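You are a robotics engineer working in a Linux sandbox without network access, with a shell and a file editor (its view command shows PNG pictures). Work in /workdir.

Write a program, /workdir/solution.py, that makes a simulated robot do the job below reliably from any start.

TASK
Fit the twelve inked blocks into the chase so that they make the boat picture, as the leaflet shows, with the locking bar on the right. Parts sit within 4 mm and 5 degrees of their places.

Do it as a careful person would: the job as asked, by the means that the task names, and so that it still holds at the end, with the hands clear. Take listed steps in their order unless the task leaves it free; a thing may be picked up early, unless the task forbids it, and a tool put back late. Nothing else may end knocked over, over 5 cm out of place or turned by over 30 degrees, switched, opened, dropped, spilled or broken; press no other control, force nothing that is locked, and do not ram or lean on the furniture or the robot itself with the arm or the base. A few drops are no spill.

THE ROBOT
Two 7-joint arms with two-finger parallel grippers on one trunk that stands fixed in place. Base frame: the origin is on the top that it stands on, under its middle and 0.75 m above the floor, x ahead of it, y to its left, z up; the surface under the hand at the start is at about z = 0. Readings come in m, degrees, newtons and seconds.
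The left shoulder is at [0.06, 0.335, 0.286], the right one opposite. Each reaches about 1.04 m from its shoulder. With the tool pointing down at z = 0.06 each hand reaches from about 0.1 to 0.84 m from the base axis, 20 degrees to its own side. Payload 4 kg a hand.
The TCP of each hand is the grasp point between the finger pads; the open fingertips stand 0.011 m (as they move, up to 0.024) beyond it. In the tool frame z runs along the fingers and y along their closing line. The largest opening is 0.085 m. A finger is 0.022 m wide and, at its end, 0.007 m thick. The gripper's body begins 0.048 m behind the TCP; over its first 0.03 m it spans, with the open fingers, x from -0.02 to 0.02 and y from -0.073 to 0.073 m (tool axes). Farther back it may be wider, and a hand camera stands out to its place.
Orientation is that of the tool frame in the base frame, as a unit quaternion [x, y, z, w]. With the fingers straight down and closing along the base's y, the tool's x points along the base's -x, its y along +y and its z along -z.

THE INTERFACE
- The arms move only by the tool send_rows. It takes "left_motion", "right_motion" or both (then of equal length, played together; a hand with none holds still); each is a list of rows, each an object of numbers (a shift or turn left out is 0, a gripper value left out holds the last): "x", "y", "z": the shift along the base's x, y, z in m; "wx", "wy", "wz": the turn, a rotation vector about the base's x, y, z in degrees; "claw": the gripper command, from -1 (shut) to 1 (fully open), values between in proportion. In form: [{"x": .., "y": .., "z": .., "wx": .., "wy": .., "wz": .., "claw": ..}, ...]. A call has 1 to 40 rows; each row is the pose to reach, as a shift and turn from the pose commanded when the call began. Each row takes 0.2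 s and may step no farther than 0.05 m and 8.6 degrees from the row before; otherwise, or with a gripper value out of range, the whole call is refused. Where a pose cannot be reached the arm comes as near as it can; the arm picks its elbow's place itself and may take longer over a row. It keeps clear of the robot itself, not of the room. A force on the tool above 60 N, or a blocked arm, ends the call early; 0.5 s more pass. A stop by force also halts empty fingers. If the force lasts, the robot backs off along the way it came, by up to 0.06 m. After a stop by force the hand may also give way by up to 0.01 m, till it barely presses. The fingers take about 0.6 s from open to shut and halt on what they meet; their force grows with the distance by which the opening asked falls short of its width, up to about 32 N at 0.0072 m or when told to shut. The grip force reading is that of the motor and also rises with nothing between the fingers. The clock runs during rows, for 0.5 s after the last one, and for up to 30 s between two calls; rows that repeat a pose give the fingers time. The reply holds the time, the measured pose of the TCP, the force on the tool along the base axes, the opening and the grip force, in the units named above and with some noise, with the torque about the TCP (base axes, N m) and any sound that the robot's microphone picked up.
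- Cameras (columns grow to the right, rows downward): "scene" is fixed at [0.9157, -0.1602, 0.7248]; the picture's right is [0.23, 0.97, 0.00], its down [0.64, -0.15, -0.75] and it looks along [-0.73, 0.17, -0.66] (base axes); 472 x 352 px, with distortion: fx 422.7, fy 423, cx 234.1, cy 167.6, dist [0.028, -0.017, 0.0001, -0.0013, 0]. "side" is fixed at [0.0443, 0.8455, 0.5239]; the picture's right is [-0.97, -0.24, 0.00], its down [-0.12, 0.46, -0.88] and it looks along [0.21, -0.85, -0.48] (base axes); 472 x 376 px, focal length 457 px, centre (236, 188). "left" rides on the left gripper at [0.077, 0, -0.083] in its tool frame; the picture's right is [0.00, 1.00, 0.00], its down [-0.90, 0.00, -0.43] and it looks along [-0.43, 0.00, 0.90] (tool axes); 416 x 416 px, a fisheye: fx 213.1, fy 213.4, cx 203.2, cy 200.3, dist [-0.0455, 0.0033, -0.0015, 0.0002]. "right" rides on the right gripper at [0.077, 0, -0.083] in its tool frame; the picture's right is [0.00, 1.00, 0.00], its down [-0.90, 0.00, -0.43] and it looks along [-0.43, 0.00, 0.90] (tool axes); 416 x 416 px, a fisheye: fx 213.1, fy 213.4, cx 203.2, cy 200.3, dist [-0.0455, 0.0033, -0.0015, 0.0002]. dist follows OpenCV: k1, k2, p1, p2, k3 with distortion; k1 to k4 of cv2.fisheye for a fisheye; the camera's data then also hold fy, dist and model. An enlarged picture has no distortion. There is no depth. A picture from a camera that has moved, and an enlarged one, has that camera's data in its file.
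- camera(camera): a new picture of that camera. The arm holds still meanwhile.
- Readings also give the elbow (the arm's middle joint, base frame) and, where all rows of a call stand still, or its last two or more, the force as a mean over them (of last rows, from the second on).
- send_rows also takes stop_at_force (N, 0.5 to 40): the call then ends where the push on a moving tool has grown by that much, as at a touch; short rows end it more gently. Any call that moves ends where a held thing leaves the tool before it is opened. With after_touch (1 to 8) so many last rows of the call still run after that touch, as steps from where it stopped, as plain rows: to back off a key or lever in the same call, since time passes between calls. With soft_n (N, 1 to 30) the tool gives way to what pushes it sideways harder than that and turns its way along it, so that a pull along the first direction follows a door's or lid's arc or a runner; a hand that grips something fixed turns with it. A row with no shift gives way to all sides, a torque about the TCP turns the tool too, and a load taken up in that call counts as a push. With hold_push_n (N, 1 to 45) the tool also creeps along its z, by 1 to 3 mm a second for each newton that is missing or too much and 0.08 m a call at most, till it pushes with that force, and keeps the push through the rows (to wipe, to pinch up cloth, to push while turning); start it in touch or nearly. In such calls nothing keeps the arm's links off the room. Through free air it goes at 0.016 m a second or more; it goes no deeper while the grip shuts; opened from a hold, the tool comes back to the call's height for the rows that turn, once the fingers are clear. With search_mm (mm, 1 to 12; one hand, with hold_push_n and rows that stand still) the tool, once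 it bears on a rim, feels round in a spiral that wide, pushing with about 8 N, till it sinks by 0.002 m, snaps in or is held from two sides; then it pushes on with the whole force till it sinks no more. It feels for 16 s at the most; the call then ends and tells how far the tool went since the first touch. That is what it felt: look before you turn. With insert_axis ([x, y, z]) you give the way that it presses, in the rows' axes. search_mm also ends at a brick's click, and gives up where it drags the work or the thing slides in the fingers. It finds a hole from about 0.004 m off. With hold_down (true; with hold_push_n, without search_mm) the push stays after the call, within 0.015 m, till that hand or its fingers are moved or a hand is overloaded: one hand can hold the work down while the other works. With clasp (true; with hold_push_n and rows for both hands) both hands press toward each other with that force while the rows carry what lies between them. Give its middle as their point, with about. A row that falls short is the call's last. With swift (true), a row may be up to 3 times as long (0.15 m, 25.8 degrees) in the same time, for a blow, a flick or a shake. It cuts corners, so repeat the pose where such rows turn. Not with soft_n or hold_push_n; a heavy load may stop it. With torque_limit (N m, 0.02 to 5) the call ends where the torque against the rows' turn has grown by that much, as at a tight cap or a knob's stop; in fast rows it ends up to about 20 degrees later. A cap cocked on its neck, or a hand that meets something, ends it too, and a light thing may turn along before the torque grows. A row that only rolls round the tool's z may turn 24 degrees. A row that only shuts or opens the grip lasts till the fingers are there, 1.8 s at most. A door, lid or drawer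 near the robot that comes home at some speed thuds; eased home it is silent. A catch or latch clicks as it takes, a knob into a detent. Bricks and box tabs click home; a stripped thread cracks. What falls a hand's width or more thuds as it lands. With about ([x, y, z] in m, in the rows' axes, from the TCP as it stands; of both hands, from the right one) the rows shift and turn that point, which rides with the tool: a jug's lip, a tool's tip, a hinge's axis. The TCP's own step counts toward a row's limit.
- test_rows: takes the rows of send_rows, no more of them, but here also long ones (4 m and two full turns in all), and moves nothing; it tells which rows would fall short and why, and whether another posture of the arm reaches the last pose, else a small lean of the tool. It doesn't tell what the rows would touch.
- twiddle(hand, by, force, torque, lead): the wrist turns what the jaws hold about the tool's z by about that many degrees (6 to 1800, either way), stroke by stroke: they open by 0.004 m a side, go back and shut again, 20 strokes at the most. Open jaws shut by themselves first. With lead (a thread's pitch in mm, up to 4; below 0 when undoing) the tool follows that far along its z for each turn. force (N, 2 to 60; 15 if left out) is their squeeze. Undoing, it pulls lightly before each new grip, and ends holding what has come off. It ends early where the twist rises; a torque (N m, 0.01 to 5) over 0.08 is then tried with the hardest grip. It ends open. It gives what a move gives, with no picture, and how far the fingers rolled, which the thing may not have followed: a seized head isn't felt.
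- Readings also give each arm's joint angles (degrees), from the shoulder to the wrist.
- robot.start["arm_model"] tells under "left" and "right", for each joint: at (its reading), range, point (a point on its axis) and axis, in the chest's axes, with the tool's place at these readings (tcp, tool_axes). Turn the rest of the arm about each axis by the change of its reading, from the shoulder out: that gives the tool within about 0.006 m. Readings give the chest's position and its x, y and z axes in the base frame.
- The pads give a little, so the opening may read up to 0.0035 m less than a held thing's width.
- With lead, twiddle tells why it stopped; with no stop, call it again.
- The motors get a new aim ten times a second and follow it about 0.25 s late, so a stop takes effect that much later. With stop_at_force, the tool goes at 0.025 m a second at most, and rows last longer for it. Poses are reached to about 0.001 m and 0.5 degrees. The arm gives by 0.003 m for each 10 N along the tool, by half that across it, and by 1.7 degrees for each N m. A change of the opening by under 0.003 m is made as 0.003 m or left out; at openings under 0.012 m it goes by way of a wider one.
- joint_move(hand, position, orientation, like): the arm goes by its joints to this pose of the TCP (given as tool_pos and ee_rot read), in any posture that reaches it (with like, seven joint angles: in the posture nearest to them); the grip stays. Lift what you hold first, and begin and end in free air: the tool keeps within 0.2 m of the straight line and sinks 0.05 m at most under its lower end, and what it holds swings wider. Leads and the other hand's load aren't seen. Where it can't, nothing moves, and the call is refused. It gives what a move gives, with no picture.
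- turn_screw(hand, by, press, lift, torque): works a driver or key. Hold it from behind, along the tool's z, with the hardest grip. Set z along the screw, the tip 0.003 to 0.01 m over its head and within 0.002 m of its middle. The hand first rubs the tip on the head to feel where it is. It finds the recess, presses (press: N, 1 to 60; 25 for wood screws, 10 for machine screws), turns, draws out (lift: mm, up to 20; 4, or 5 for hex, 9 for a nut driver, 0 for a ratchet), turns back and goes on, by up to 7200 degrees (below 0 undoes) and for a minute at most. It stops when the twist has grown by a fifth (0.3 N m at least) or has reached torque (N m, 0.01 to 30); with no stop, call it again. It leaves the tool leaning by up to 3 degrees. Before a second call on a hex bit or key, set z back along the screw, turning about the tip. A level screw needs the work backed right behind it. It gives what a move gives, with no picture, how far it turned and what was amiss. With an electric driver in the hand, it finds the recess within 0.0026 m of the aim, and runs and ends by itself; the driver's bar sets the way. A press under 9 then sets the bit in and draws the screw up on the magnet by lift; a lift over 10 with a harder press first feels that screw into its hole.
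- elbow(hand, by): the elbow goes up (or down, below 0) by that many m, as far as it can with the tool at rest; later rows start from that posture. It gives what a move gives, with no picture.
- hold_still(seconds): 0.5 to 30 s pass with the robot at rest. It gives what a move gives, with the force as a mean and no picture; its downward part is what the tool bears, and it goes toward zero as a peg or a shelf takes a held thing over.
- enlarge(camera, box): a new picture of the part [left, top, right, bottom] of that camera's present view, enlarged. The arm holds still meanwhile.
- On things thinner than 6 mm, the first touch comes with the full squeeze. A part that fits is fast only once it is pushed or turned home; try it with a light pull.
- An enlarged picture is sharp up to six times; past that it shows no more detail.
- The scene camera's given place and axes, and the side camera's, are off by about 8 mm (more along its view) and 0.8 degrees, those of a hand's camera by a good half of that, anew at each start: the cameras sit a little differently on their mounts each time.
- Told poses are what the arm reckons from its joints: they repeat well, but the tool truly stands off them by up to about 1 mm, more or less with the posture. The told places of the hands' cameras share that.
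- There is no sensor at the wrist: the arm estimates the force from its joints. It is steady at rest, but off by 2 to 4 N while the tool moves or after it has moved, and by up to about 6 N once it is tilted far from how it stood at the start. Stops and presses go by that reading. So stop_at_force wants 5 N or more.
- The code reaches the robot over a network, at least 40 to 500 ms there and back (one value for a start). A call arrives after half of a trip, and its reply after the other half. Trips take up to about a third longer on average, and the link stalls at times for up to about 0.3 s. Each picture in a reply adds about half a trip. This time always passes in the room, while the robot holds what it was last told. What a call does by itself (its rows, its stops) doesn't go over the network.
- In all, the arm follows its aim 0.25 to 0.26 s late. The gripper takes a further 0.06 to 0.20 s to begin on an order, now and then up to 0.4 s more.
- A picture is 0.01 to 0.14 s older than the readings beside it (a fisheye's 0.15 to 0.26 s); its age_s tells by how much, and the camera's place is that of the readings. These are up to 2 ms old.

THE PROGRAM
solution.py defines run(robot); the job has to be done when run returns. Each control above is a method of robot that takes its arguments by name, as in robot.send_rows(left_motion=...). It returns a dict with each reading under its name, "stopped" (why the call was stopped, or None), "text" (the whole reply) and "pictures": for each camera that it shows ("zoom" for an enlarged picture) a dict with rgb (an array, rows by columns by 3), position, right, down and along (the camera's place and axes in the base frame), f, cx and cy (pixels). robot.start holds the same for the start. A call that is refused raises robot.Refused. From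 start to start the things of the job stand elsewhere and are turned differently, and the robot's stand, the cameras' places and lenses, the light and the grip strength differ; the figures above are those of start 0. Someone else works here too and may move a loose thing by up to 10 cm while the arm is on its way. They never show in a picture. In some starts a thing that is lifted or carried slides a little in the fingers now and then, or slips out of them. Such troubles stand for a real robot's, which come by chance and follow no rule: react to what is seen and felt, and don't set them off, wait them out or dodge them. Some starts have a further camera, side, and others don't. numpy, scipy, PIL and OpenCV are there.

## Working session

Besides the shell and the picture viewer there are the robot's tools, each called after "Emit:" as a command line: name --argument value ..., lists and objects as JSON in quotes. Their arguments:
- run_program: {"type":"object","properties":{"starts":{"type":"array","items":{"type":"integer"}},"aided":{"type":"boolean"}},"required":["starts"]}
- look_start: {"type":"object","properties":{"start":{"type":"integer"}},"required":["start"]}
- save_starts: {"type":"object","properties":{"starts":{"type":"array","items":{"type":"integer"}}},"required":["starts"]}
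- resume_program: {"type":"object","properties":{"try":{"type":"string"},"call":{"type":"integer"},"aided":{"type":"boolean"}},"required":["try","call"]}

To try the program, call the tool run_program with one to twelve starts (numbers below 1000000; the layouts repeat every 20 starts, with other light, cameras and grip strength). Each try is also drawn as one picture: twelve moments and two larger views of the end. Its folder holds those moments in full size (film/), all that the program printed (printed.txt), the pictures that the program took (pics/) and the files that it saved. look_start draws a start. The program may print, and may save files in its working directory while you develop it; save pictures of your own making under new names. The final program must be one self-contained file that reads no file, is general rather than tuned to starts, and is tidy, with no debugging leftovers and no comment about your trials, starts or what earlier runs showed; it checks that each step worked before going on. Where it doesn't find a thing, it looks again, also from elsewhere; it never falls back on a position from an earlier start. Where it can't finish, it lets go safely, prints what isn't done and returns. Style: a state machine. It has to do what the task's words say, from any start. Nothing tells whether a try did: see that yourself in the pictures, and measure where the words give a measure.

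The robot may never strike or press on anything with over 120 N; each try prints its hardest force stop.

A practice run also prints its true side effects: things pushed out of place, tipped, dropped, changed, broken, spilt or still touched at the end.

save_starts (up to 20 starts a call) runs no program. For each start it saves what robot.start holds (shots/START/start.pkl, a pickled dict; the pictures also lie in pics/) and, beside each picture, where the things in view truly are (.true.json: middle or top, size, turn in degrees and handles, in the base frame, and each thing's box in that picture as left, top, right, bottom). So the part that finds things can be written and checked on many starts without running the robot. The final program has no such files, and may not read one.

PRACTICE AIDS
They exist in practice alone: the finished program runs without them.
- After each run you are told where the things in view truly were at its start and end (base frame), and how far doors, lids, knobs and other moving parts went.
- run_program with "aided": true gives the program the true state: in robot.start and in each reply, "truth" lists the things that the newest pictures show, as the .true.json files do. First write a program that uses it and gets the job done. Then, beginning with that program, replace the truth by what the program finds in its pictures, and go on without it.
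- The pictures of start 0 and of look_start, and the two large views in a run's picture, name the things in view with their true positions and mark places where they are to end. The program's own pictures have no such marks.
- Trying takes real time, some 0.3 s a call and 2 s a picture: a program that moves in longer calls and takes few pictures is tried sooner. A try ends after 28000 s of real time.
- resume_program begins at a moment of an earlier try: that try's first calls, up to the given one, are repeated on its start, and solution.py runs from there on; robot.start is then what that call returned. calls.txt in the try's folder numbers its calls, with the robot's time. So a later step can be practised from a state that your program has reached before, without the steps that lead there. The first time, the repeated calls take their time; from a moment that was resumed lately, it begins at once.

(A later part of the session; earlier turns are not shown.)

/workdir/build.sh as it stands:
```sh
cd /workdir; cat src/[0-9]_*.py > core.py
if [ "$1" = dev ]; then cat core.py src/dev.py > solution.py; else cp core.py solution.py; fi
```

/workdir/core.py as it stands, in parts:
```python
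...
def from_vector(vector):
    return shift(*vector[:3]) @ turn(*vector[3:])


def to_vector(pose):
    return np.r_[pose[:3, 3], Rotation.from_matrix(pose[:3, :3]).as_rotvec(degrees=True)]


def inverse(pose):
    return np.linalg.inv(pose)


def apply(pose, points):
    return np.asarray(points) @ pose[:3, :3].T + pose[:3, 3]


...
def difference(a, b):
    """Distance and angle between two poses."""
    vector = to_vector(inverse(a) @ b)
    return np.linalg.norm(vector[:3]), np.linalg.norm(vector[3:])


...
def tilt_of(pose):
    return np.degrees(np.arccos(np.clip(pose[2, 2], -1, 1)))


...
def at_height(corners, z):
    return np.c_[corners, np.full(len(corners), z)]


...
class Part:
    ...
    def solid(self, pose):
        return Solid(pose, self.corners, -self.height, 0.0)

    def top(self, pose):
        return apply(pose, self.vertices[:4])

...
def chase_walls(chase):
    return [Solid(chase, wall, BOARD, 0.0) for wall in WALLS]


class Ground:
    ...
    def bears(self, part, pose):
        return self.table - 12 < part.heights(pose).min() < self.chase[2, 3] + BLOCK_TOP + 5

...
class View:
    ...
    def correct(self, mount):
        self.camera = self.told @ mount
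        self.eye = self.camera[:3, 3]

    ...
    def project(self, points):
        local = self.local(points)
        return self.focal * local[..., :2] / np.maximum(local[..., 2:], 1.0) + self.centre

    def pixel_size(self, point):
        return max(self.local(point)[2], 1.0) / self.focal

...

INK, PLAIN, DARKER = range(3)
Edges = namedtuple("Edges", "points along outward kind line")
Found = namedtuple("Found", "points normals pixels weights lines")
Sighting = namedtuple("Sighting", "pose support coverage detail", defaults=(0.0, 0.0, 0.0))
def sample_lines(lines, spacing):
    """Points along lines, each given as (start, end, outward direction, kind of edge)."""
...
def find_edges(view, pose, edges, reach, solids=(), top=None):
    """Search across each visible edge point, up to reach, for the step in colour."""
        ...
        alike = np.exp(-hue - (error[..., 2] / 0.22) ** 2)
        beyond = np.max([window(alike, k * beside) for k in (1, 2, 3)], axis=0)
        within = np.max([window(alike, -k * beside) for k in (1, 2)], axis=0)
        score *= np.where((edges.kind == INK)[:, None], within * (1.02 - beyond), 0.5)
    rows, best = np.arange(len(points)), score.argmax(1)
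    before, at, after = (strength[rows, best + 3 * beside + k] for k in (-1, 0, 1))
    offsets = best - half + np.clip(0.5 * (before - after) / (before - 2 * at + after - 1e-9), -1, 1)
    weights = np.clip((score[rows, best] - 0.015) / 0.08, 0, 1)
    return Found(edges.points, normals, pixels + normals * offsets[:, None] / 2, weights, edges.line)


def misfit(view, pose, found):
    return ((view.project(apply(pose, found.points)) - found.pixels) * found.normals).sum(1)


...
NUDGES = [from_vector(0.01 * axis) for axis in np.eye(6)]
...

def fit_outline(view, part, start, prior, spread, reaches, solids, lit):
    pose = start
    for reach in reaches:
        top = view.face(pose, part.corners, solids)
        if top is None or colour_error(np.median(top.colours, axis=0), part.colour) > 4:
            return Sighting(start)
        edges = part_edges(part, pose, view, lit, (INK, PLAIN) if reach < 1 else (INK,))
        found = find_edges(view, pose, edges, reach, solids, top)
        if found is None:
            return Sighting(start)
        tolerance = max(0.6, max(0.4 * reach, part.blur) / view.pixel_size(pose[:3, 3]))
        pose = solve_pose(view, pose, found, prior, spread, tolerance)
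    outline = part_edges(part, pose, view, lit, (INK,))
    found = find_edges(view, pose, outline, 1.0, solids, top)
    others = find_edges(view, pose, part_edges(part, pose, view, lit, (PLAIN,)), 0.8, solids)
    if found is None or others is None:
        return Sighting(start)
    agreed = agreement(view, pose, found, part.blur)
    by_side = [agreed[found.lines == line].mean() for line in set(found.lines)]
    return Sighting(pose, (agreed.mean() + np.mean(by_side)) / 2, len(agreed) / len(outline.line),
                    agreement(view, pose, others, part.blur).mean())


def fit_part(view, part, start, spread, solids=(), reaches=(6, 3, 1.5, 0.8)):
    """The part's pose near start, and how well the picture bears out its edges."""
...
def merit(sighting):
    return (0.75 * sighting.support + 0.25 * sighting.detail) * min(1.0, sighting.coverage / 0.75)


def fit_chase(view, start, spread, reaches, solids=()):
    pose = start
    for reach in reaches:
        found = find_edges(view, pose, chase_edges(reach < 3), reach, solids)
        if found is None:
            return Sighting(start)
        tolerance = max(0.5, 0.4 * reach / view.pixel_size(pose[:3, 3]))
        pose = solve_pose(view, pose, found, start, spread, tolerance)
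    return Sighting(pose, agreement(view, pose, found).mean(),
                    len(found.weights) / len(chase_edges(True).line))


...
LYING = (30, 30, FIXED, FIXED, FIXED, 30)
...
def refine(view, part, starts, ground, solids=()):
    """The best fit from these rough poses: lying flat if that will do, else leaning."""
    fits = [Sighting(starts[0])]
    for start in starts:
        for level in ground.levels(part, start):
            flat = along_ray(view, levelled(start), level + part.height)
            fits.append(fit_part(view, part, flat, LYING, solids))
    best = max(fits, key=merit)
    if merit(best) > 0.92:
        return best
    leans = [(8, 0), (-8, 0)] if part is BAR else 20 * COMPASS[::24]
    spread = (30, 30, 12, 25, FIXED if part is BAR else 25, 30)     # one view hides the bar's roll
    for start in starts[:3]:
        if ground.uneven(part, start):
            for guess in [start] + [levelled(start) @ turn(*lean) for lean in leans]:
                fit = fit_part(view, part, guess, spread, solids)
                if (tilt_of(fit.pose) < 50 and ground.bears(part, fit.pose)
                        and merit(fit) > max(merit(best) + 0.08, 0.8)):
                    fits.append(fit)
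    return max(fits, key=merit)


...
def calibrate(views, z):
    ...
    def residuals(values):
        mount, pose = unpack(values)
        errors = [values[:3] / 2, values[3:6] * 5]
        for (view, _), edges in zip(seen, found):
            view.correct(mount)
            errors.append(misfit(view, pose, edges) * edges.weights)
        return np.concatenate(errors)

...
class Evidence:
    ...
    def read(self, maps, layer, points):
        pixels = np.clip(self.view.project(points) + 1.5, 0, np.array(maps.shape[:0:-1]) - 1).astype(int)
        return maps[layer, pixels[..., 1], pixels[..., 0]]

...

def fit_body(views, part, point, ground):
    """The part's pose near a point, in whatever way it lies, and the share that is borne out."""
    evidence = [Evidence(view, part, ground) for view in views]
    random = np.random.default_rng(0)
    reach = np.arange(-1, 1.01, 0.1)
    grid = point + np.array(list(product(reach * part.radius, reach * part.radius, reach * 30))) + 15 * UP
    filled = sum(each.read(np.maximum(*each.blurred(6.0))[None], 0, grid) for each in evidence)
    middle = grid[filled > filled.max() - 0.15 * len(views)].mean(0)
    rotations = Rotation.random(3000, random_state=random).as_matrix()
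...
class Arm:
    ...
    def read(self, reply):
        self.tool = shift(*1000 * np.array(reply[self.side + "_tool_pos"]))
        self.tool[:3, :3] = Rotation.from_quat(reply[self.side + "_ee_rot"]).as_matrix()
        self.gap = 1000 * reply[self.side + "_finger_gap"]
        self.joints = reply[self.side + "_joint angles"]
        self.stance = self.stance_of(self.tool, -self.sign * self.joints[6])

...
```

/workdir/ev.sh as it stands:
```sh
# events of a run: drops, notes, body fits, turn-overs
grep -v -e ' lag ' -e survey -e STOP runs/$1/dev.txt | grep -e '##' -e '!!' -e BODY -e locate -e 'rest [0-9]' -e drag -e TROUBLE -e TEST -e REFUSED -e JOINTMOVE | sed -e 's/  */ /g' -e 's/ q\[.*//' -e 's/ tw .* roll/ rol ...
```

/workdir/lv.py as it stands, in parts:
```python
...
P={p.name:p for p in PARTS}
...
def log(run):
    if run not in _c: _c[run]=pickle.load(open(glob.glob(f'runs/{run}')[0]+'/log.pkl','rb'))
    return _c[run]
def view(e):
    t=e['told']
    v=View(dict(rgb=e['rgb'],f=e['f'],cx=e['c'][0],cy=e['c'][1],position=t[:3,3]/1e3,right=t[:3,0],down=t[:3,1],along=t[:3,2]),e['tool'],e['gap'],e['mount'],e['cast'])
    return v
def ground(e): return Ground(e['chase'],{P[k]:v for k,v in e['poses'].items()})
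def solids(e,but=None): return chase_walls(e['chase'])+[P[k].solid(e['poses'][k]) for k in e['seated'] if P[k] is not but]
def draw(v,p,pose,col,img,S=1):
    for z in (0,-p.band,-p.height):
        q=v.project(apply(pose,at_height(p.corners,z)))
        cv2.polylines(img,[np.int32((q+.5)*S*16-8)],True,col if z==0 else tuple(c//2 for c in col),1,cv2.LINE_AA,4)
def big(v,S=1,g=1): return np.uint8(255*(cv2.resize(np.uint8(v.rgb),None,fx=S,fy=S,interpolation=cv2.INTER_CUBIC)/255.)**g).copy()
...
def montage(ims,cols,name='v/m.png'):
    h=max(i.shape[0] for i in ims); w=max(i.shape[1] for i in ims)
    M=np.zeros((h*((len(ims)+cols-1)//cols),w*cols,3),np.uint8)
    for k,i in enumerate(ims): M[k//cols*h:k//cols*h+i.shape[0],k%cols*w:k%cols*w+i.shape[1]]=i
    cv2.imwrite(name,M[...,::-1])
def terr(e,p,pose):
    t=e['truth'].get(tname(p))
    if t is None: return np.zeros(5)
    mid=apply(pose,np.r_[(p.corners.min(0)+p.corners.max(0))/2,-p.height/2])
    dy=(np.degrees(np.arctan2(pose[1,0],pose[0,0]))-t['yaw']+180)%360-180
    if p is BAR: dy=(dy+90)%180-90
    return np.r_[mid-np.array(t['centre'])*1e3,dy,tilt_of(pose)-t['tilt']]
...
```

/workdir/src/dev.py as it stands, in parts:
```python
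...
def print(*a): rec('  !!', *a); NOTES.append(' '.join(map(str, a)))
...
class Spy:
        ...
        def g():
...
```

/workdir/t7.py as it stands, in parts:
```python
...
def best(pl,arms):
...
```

```bash
cd /workdir && sh ev.sh 009_start9 150 | grep -v 'rest 0' | head -50;  grep '!!' runs/009_start9/dev.txt | sort | uniq -c | sort -rn | head
```

```text
 ## practice drop of wake lean 0 at [253.4 -95.8 65.8]
 BODY #29 at [ 270.5 -116.8 25.8] share 0.83 tilt 91 err [-1.3 -1. 0.5 -0. 0.5]
 224 #29 l locate [wake] -> CHOOSE merit 0.88 tilt 91 at [ 270.9 -132.9 35.9] err [-1.3 -1. 0.5 -0. 0.5]
 224 #29 l plan [wake] -> APPROACH rest 42 grasp [ 267.4 -122.7 59.9 0.5 0.2 199. ] goal [366.9 361.6 51.7 -33.7 -34.2 225.4] roll 0 w 22.0 open 36
 262 #31 l locate [wake] -> CHOOSE merit 0.94 tilt 0 at [370.4 359.5 33.8] err [-1.3 -1.3 -0.2 0.2 0. ]
 ## practice drop of headland lean 30 at [295.8 -21.2 65.8]
 323 #37 l locate [headland] -> CHOOSE merit 0.97 tilt 0 at [302. -39.1 37.8] err [-1. -0.9 -0.2 -0.2 0. ]
 JOINTMOVE [-39.41684525061771, 15.0, 0.0, 95.0, 0.0, 70.0, 3.2] [-69.2, 11.4, -35.8, 97.5, 7.0, 73.5, 52.3]
 ## practice drop of sail lean 60 at [315.8 202.4 66.1]
 432 #47 l locate [sail] -> CHOOSE merit 0.96 tilt 0 at [293.8 254.5 33.8] err [-0.9 -1. -0.2 0.3 0. ]
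 TEST right hand would fall short: row 6, 7, 8 (row 6: the arm would meet the robot's body; short by 0.011 m and 2.0 degrees; another posture of the a
 ## practice drop of cloud lean 0 at [214.1 29.8 65.8]
 BODY #61 at [158.5 1.1 25.8] share 0.76 tilt 168 err [-71.5 -16.2 -70.8 133.3 168.3]
 575 #61 l locate [cloud] -> CHOOSE merit 0.88 tilt 168 at [136.5 13.7 -0.2] err [-71.5 -16.2 -70.8 133.3 168.3]
 575 #61 l plan [cloud] -> APPROACH rest 98 grasp [129.7 15.3 30.3 -5.4 -24.6 161.2] goal [330.3 210.3 45.2 -31.1 34.3 210. ] roll 0 w 45.7 open 60
 BODY #66 at [325.2 202.9 25.8] share 0.92 tilt 91 err [-1.2 -1. 0.4 7.9 1.5]
 625 #66 l locate [cloud] -> CHOOSE merit 0.88 tilt 91 at [314.5 194.8 29.2] err [-1.2 -1. 0.4 7.9 1.5]
 625 #66 l plan [cloud] -> APPROACH rest 42 grasp [322.7 201.2 53.4 0.9 -1.2 127.9] goal [322.1 216.6 47.4 -47.4 7.8 170.7] roll 0 w 22.0 open 36
 654 #68 l locate [cloud] -> CHOOSE merit 0.97 tilt 0 at [321.9 209.5 33.8] err [-1. -0.4 -0.2 -0.5 0. ]
 JOINTMOVE [-39.41684525061771, 15.0, 0.0, 95.0, 0.0, 70.0, 7.7] [-69.5, 11.4, -36.0, 97.6, 6.9, 73.4, 52.7]
 ## practice drop of dawn sky lean 68 at [333.8 52.6 66.1]
 BODY #78 at [394.3 121.6 26.1] share 0.78 tilt 90 err [ 1.3 -1. 1.7 -0.9 -0.1]
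 761 #78 r locate [dawn sky] -> CHOOSE merit 0.88 tilt 90 at [383.6 114.1 37.2] err [ 1.3 -1. 1.7 -0.9 -0.1]
 761 #78 r plan [dawn sky] -> APPROACH rest 42 grasp [394. 118. 61.1 -0. 0.1 -69.8] goal [ 362. -263.1 52.1 35.4 32.4 -137.6] roll 0 w 22.0 open 36
 798 #80 r locate [dawn sky] -> CHOOSE merit 0.93 tilt 0 at [ 360.2 -259.9 34.1] err [ 0.8 -1.7 0.1 -0.2 0. ]
 TEST left hand would fall short: row 12, 13, 14, 15 (row 12: the arm would meet the other arm; short by 0.08 m and 12.0 degrees; another posture of t
 887 #89 l grasp [gull] TROUBLE at [ 177.1 -330.9 107.6 0.2 0. 200.4] q [71.4, 63.4, -28.4, 42.3, 25.7, 78.8, -110.8]
 !! gull: the left arm did not get where it was sent
 888 #89 l recover [gull] TROUBLE at [ 177.3 -330.9 107.6 0.2 0. 200.4] q [71.3, 63.4, -28.4, 42.3, 25.7, 78.8, -110.8]
 !! gull: the left arm did not get where it was sent
 906 #90 r locate [gull] -> CHOOSE merit 0.95 tilt 0 at [ 184.2 -332.4 34.1] err [ 1.2 -2.2 0.1 0.7 0. ]
 TEST left hand would fall short: row 12, 13, 14, 15 (row 12: the arm would meet the other arm; short by 0.082 m and 12.0 degrees; another posture of 
 ## practice drop of gull lean 68 at [323.2 88.1 65.8]
 950 #92 l locate [gull] TROUBLE at [382.6 82.5 170.8 -0.4 -0.1 210.3] q [79.5, 81.8, 122.4, 107.7, 109.1, -117.6, -175.0]
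 !! gull: the left arm did not get where it was sent
 960 #93 l locate [gull] TROUBLE at [369.9 68.4 170.6 0.2 -0.1 207.8] q [82.3, 81.9, 122.3, 107.4, 109.5, -117.4, -175.4]
 !! gull: the left arm did not get where it was sent
 971 #94 l locate [gull] TROUBLE at [370.5 69.9 170.8 -0.4 0.1 208.2] q [81.9, 81.6, 122.1, 107.8, 109.4, -117.5, -175.4]
 !! gull: the left arm did not get where it was sent
 982 #95 l locate [gull] TROUBLE at [370.9 69.2 170.1 -0.3 -0.3 208. ] q [82.1, 82.0, 122.5, 108.0, 109.1, -117.4, -175.2]
 !! gull: the left arm did not get where it was sent
 992 #96 l locate [gull] TROUBLE at [370.5 70.3 170.7 -0.2 -0.2 208.1] q [82.1, 81.8, 122.4, 107.9, 109.5, -117.4, -175.1]
 !! gull: the left arm did not get where it was sent
 1003 #97 l locate [gull] TROUBLE at [369.6 68.7 171.2 -0.3 -0.2 207.7] q [82.3, 81.6, 122.2, 107.8, 109.4, -117.3, -175.2]
 !! gull: the left arm did not get where it was sent
 1014 #98 l locate [gull] TROUBLE at [370.1 68.5 170.4 0.2 0.3 207.8] q [82.1, 81.8, 122.1, 107.2, 109.6, -117.5, -175.5]
 !! gull: the left arm did not get where it was sent
 1024 #99 l locate [gull] TROUBLE at [370.7 69.3 170.6 -0.5 -0.4 208.2] q [82.1, 81.9, 122.6, 108.1, 109.1, -117.6, -175.3]
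 !! gull: the left arm did not get where it was sent
 1035 #100 l locate [gull] TROUBLE at [370.7 69.8 170.2 -0.1 -0. 208. ] q [82.1, 81.8, 122.2, 107.8, 109.4, -117.3, -175.3]
     61   !! gull: the left arm did not get where it was sent
      1   !! Not done: gull, sun, locking bar
```

```bash
cd /workdir && python lv.py 009_start2:68,72,73 009_start5:24,31 009_start0:88 && grep -v ' lag ' runs/009_start2/dev.txt | sed -n '/practice drop of topsail/,$p' | sed -e 's/  */ /g' -e 's/ q\[.*//' | cut -c1-200 | sed -n 2,14p
```

```text
 688 #68 l locate [topsail] -> CHOOSE merit 0.99 tilt 25 at [ 277.1 -165.5 47. ] err [ 3.2 2.9 15.8 0.2 24.9]
 688 #68 l plan [topsail] -> APPROACH rest 0 grasp [ 275.3 -163. 59.1 14.5 -17.8 129.3] goal [304.7 156.9 44.3 -9.9 0. 89.9] tw 16 goal tw -55 roll 0 w 45.7 open 60
 694 #69 l approach [topsail] -> CHOOSE merit 0.98 tilt 0 at [ 275.2 -162.2 33.9] err [-0.7 2.6 -0.1 0.2 0. ]
 703 #69 r plan [topsail] -> APPROACH rest None grasp [ 277.9 -157.9 50.6 0. -0. -46.8] goal [270.7 -19.9 54.8 -0. -0. -90. ] tw 95 goal tw 34 roll 0 w 45.7 open 60
 709 #70 r approach [topsail] -> GRASP merit 0.97 tilt 0 at [ 276.1 -164.2 34. ] err [0.2 0.5 0. 0.2 0. ]
 717 #70 r grasp [topsail] -> CARRY
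 720 #72 r carry [topsail] -> SEAT depth 5.3 vs plan [ 0.7 0.2 0.1 -0.6 -0. 0. ] err [ 0.3 -0. -0.2 0.2 0.6] chase [224.6 -29.8 -90. ]
 735 #72 r seat [topsail] -> CHECK
 !! topsail: not yet in its place
 735 #73 r check [topsail] -> CHOOSE merit 1.00 tilt 1 at [264.5 -19.8 40.4] err [-0.7 1.4 2.3 -0.1 0.6] OFF [-1.2 -1.2 2.3 -0.5 0.2 -0.1]
 735 #73 r plan [topsail] -> DRAG
 STOP stopped in row 13 (right hand): the force on the tool changed by as mu
 748 #73 r drag [topsail] -> CHECK
```

View /workdir/v/m.png

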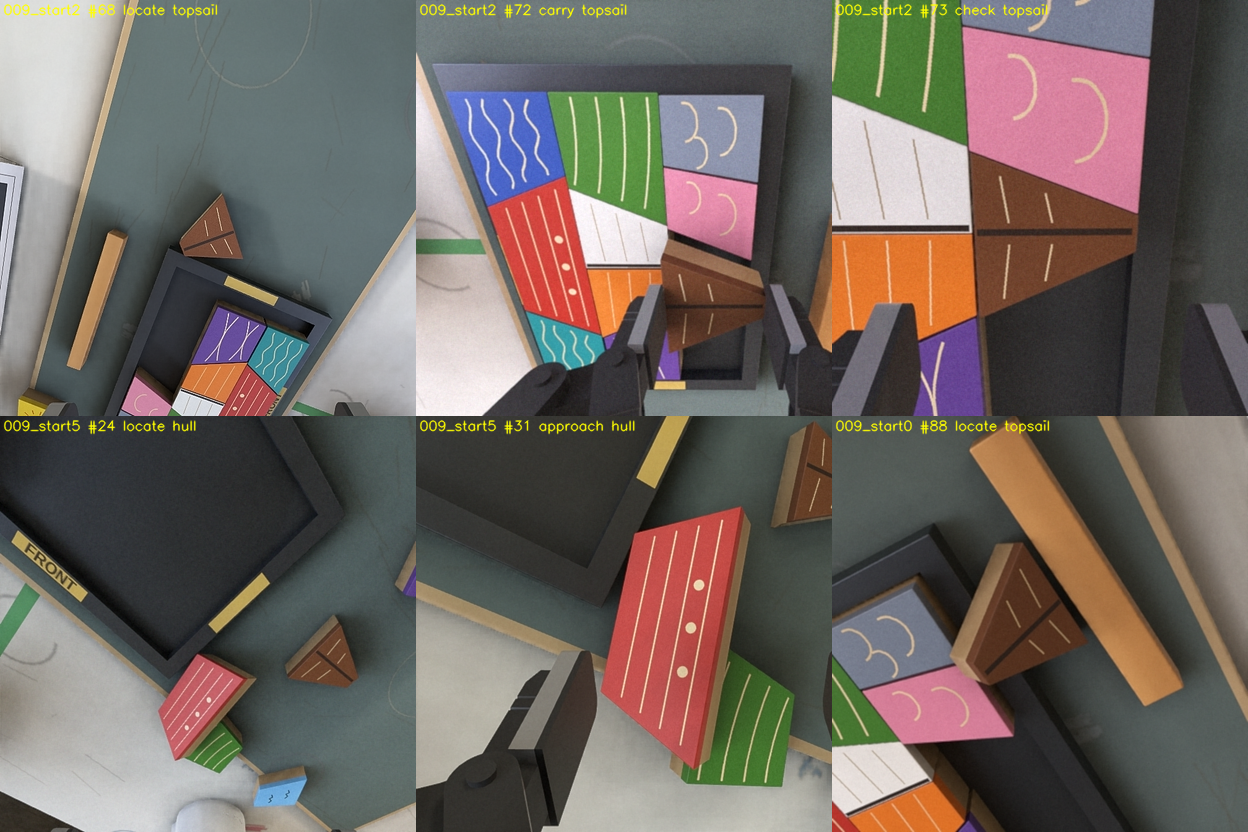

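```bash
cd /workdir && cat > t17.py <<'E'
from lv import *
ims=[]
for a in sys.argv[1:]:
    run,ns=a.split(':')
    for n in ns.split(','):
        e=log(run)[int(n)-1]; v=view(e); p=P[e['part']]; g=ground(e); S=solids(e,p)
        st=e['chase']@p.place
        flat=fit_part(v,p,st,LYING,S); free=fit_part(v,p,st,(30,30,12,25,25,30),S)
        print(run,n,'flat',np.array(flat[1:]),'%.2f'%merit(flat),terr(e,p,flat.pose),'free',np.array(free[1:]),terr(e,p,free.pose),'mount',to_vector(e['mount']))
        img=big(v,2,.7); draw(v,p,flat.pose,(0,255,0),img,2); ims.append(img[200:750,150:750])
montage(ims,2)
E
python t17.py 009_start2:73,74
```

```text
009_start2 73 flat [0.9  1.   0.88] 0.90 [-0.19  0.21  0.04  0.21  0.  ] free [1. 1. 1.] [-0.72  1.4   2.31 -0.09  0.61] mount [-1.86 -1.96  2.11  0.03 -0.06 -0.07]
009_start2 74 flat [0.82 1.   0.8 ] 0.81 [0.67 0.02 0.04 0.75 0.  ] free [1. 1. 1.] [0.25 0.97 2.33 0.06 0.98] mount [-1.86 -1.96  2.11  0.03 -0.06 -0.07]
```

View /workdir/v/m.png

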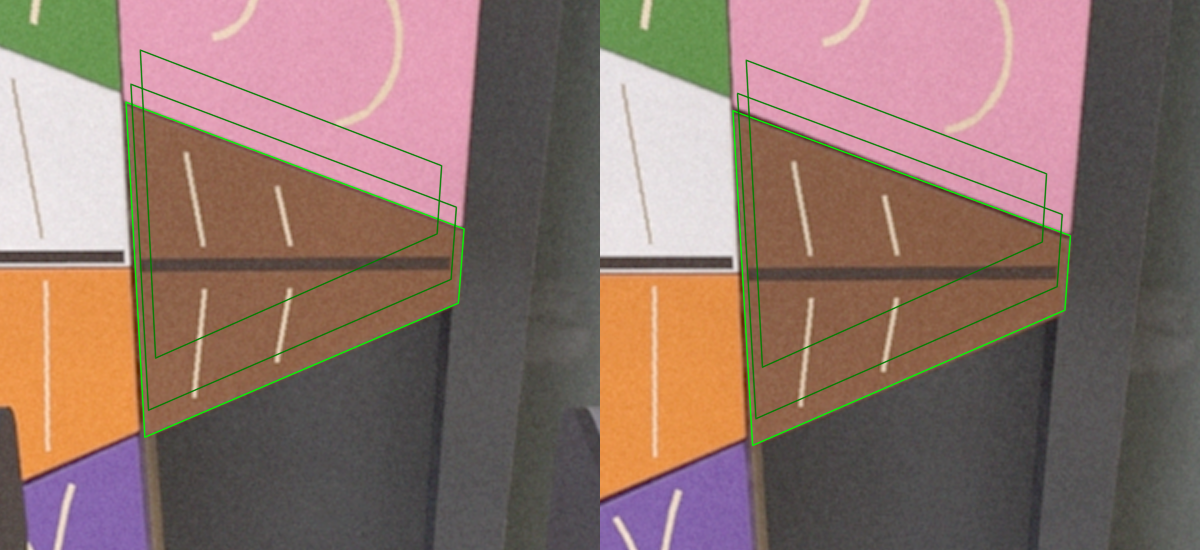

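```bash
cd /workdir && cat > ed.py <<'E'
def sub(f,a,b,n=1):
    f='/workdir/src/'+{1:'1_model',2:'2_vision',3:'3_arm',4:'4_plan',5:'5_job',9:'dev'}[f]+'.py'
    s=open(f).read(); assert s.count(a)==n,(f,a,s.count(a)); open(f,'w').write(s.replace(a,b))
def cut(f,a,b,new):
    "replace from a up to (not including) b"
    f='/workdir/src/'+{1:'1_model',2:'2_vision',3:'3_arm',4:'4_plan',5:'5_job',9:'dev'}[f]+'.py'
    s=open(f).read(); assert s.count(a)==1,(f,a,s.count(a)); i=s.index(a); j=s.index(b,i) if b else len(s)
    open(f,'w').write(s[:i]+new+s[j:])
E
python - <<'E'
from ed import *
sub(2,'"points normals pixels weights lines")','"view points normals pixels weights lines")')
sub(2,'return Found(edges.points,','return Found(view, edges.points,')
cut(2,'def misfit(view, pose, found):','def fit_outline','''def misfit(pose, found):
    """How many pixels each edge point stands off the edge that was found for it."""
    return ((found.view.project(apply(pose, found.points)) - found.pixels) * found.normals).sum(1)


def solve_pose(pose, founds, prior, spread, tolerance):
    """Move the pose onto the edges found; the prior holds it within the spread per axis."""
    def misfits(pose):
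        return np.concatenate([misfit(pose, found) for found in founds])

    spread, trust = np.asarray(spread, float), np.concatenate([found.weights for found in founds])
    tolerance = max(0.6, tolerance / founds[0].view.pixel_size(pose[:3, 3]))
    for _ in range(4):
        errors = misfits(pose)
        slopes = np.array([misfits(pose @ nudge) - errors for nudge in NUDGES]).T / 0.01
        weights = trust / (1 + (errors / tolerance) ** 2) ** 2 / tolerance ** 2
        normal = slopes.T @ (slopes * weights[:, None]) + np.diag(spread ** -2.0)
        pull = slopes.T @ (errors * weights) + to_vector(inverse(prior) @ pose) / spread ** 2
        pose = pose @ from_vector(-np.linalg.solve(normal, pull))
    return pose


def agreement(pose, found, blur=0.4):
    """For each edge point, how well the picture bears it out (0 to 1)."""
    tolerance = max(0.8, blur / found.view.pixel_size(pose[:3, 3]))
    return found.weights * np.exp(-0.5 * (misfit(pose, found) / tolerance) ** 2)


''')
sub(2,'INK, PLAIN, DARKER = range(3)\n','INK, PLAIN, DARKER = range(3)\nNUDGES = [from_vector(0.01 * axis) for axis in np.eye(6)]\n')
sub(2,'''        tolerance = max(0.6, max(0.4 * reach, part.blur) / view.pixel_size(pose[:3, 3]))
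        pose = solve_pose(view, pose, found, prior, spread, tolerance)''','''        pose = solve_pose(pose, [found], prior, spread, max(0.4 * reach, part.blur))''')
sub(2,'agreement(view, pose, found, part.blur)','agreement(pose, found, part.blur)')
sub(2,'agreement(view, pose, others,','agreement(pose, others,')
sub(2,'''        tolerance = max(0.5, 0.4 * reach / view.pixel_size(pose[:3, 3]))
        pose = solve_pose(view, pose, found, start, spread, tolerance)
    return Sighting(pose, agreement(view, pose, found).mean(),''','''        pose = solve_pose(pose, [found], start, spread, 0.4 * reach)
    return Sighting(pose, agreement(pose, found).mean(),''')
sub(2,'''        for (view, _), edges in zip(seen, found):
            view.correct(mount)
            errors.append(misfit(view, pose, edges) * edges.weights)''','''        for edges in found:
            edges.view.correct(mount)
            errors.append(misfit(pose, edges) * edges.weights)''')
sub(2,'''                if (tilt_of(fit.pose) < 50 and ground.bears(part, fit.pose)
                        and merit(fit) > max(merit(best) + 0.08, 0.8)):''','''                apart = np.abs(part.top(fit.pose) - part.top(best.pose))[:, 2].max() > 4
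                if (tilt_of(fit.pose) < 50 and ground.bears(part, fit.pose)
                        and merit(fit) > max(merit(best) + (0.08 if apart else 0.25), 0.8)):''')
sub(2,'''def fit_body(views, part, point, ground):''','''def fit_frame(views, part, start, solids, spread=(4, 4, 4, 8, 8, 8)):
    """The pose near start at which all edges of the part's body fit the pictures, and the
    share of them that is borne out."""
    rings = [at_height(part.corners, -depth) for depth in {0.0, part.band, part.height}]
    lines = [(ring[i - 1], ring[i], ring[i], PLAIN) for ring in rings for i in range(4)]
    lines += [(top, foot, top, PLAIN) for top, foot in zip(part.vertices, part.vertices[4:])]
    edges, pose = sample_lines(lines, 3.0), start
    for reach in (2.5, 1.5, 1.0):
        founds = [find_edges(view, pose, edges, reach, [*solids, part.solid(pose)]) for view in views]
        founds = [found for found in founds if found is not None]
        if not founds:
            return start, 0.0
        pose = solve_pose(pose, founds, start, spread, max(0.4 * reach, part.blur))
    return pose, np.concatenate([agreement(pose, found, 0.5) for found in founds]).mean()


def fit_body(views, part, point, ground):''')
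E
sh build.sh dev; cat > t18.py <<'E'
from lv import *
import re
for run in sys.argv[1:]:
    for m in re.finditer(r'BODY #(\d+) at \[([^\]]*)\]',open(f'runs/{run}/dev.txt').read()):
        n=int(m[1]); es=log(run)[n-3:n]; vs=[view(e) for e in es]; e=es[0]; p=P[e['part']]; g=ground(e)
        pose,share=fit_body(vs,p,np.array(m[2].split(),float),g)
        S=chase_walls(e['chase'])+[q.solid(x) for q,x in g.poses.items() if q is not p]
        q,s=fit_frame(vs,p,pose,S)
        e2=log(run)[n] if n<len(log(run)) else None; x=''
        if e2 and e2['state']=='approach':
            q2,s2=fit_frame([view(e2)],p,q,S,(1,1,1,1,1,1)); x='approach %.2f moved %.1f'%(s2,difference(q,q2)[0])
        print(run[4:],n,p.name,'share %.2f edges %.2f'%(share,s),terr(es[-1],p,pose).round(1),terr(es[-1],p,q).round(1),x)
E
python t18.py 009_start0 009_start5 > v/a.txt & python t18.py 009_start1 009_start2 009_start9 > v/b.txt; wait; cat v/a.txt v/b.txt | sed 's/  */ /g'
```

```text
start0 24 hull share 0.79 edges 0.82 [ 0.1 -1.1 0.4 0.2 -0.2] [-0.1 -1.1 0.5 0.4 0.3] approach 0.87 moved 0.5
start0 55 sail share 0.89 edges 0.85 [0.1 0. 1.1 0.3 0.2] [-0.3 0.2 0.8 0.4 -0.2] approach 0.93 moved 0.4
start0 90 topsail share 0.41 edges 0.84 [-0.2 -1.1 1.6 -1.7 1.2] [ 0. -1.2 1.3 -0.8 -0.5] 
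start0 93 topsail share 0.39 edges 0.85 [-0.1 -1.4 1.2 0. 0.6] [ 0.1 -1.1 1.2 -0.8 -0. ] 
start0 103 topsail share 0.24 edges 0.75 [-1.2 -0.8 1.6 0.6 2.6] [-0.4 -0.7 0.6 0.2 -0.1] 
start0 107 topsail share 0.20 edges 0.74 [-0.9 -1.1 1.4 0.3 2.4] [-0.3 -0.8 0.8 0.1 -0. ] 
start0 117 topsail share 0.13 edges 0.34 [ 66.3 296.1 -32.5 122.7 77. ] [ 65.6 296.4 -32.2 123.5 73.8] 
start0 121 topsail share 0.30 edges 0.40 [-268.8 231.9 -31.9 115.5 53.6] [-269.1 232.1 -31.7 116. 51.3] 
start0 125 topsail share 0.16 edges 0.41 [ 66.3 314.9 -38.3 113.1 83.2] [ 66.3 315.1 -37.1 115. 80.3] 
start0 129 topsail share 0.35 edges 0.42 [-271. 231.8 -34.4 115.8 48.8] [-271.4 231.9 -34.5 116. 45.4] 
start5 44 wake share 0.63 edges 0.88 [ 1.2 0.6 0.4 0.7 -1.1] [ 1.1 0.7 0.1 -0. 0.4] approach 0.99 moved 1.3
start1 45 jib share 0.98 edges 0.89 [-0.1 1. -0. -0.3 -2.7] [-0.4 1.2 0.5 -0.6 -0.6] approach 0.96 moved 1.2
start1 50 jib share 0.98 edges 0.89 [-0.6 0.8 0.6 46.7 1.6] [ -0.7 1. -0. -143.7 -0.4] approach 0.95 moved 0.4
start1 76 dawn sky share 0.41 edges 0.74 [ 0.6 -0.5 0.3 -0.5 -4.3] [ 0.1 -0.1 0.2 -0.1 -0.4] 
start1 80 dawn sky share -0.63 edges 0.37 [ -42.3 90.9 -36.5 48.5 -103.4] [ -42.4 91.1 -35.9 50.1 -104.3] 
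start2 22 sea share 0.63 edges 0.88 [-0.3 -0. 0.6 -0.3 0.7] [-0.4 0.3 0.2 0. 0.3] approach 0.97 moved 0.9
start9 29 wake share 0.83 edges 0.82 [-1.3 -0.9 0.8 0.1 0.5] [-1.4 -0.7 0.4 -0. 0.5] approach 0.85 moved 0.4
start9 61 cloud share 0.76 edges 0.68 [-71.6 -16.1 -70.8 133.2 169.4] [-71.7 -16.3 -69.6 132.3 174.5] approach 0.85 moved 1.4
start9 66 cloud share 0.92 edges 0.86 [-1.2 -0.9 0.4 8.8 1.6] [-1.4 -1. 0.3 -3. -0.5] approach 0.90 moved 1.2
start9 78 dawn sky share 0.78 edges 0.81 [ 1.3 -1. 1.8 -0.7 0. ] [ 1.2 -0.7 1.9 -0.9 -0.3] approach 0.93 moved 0.3
```

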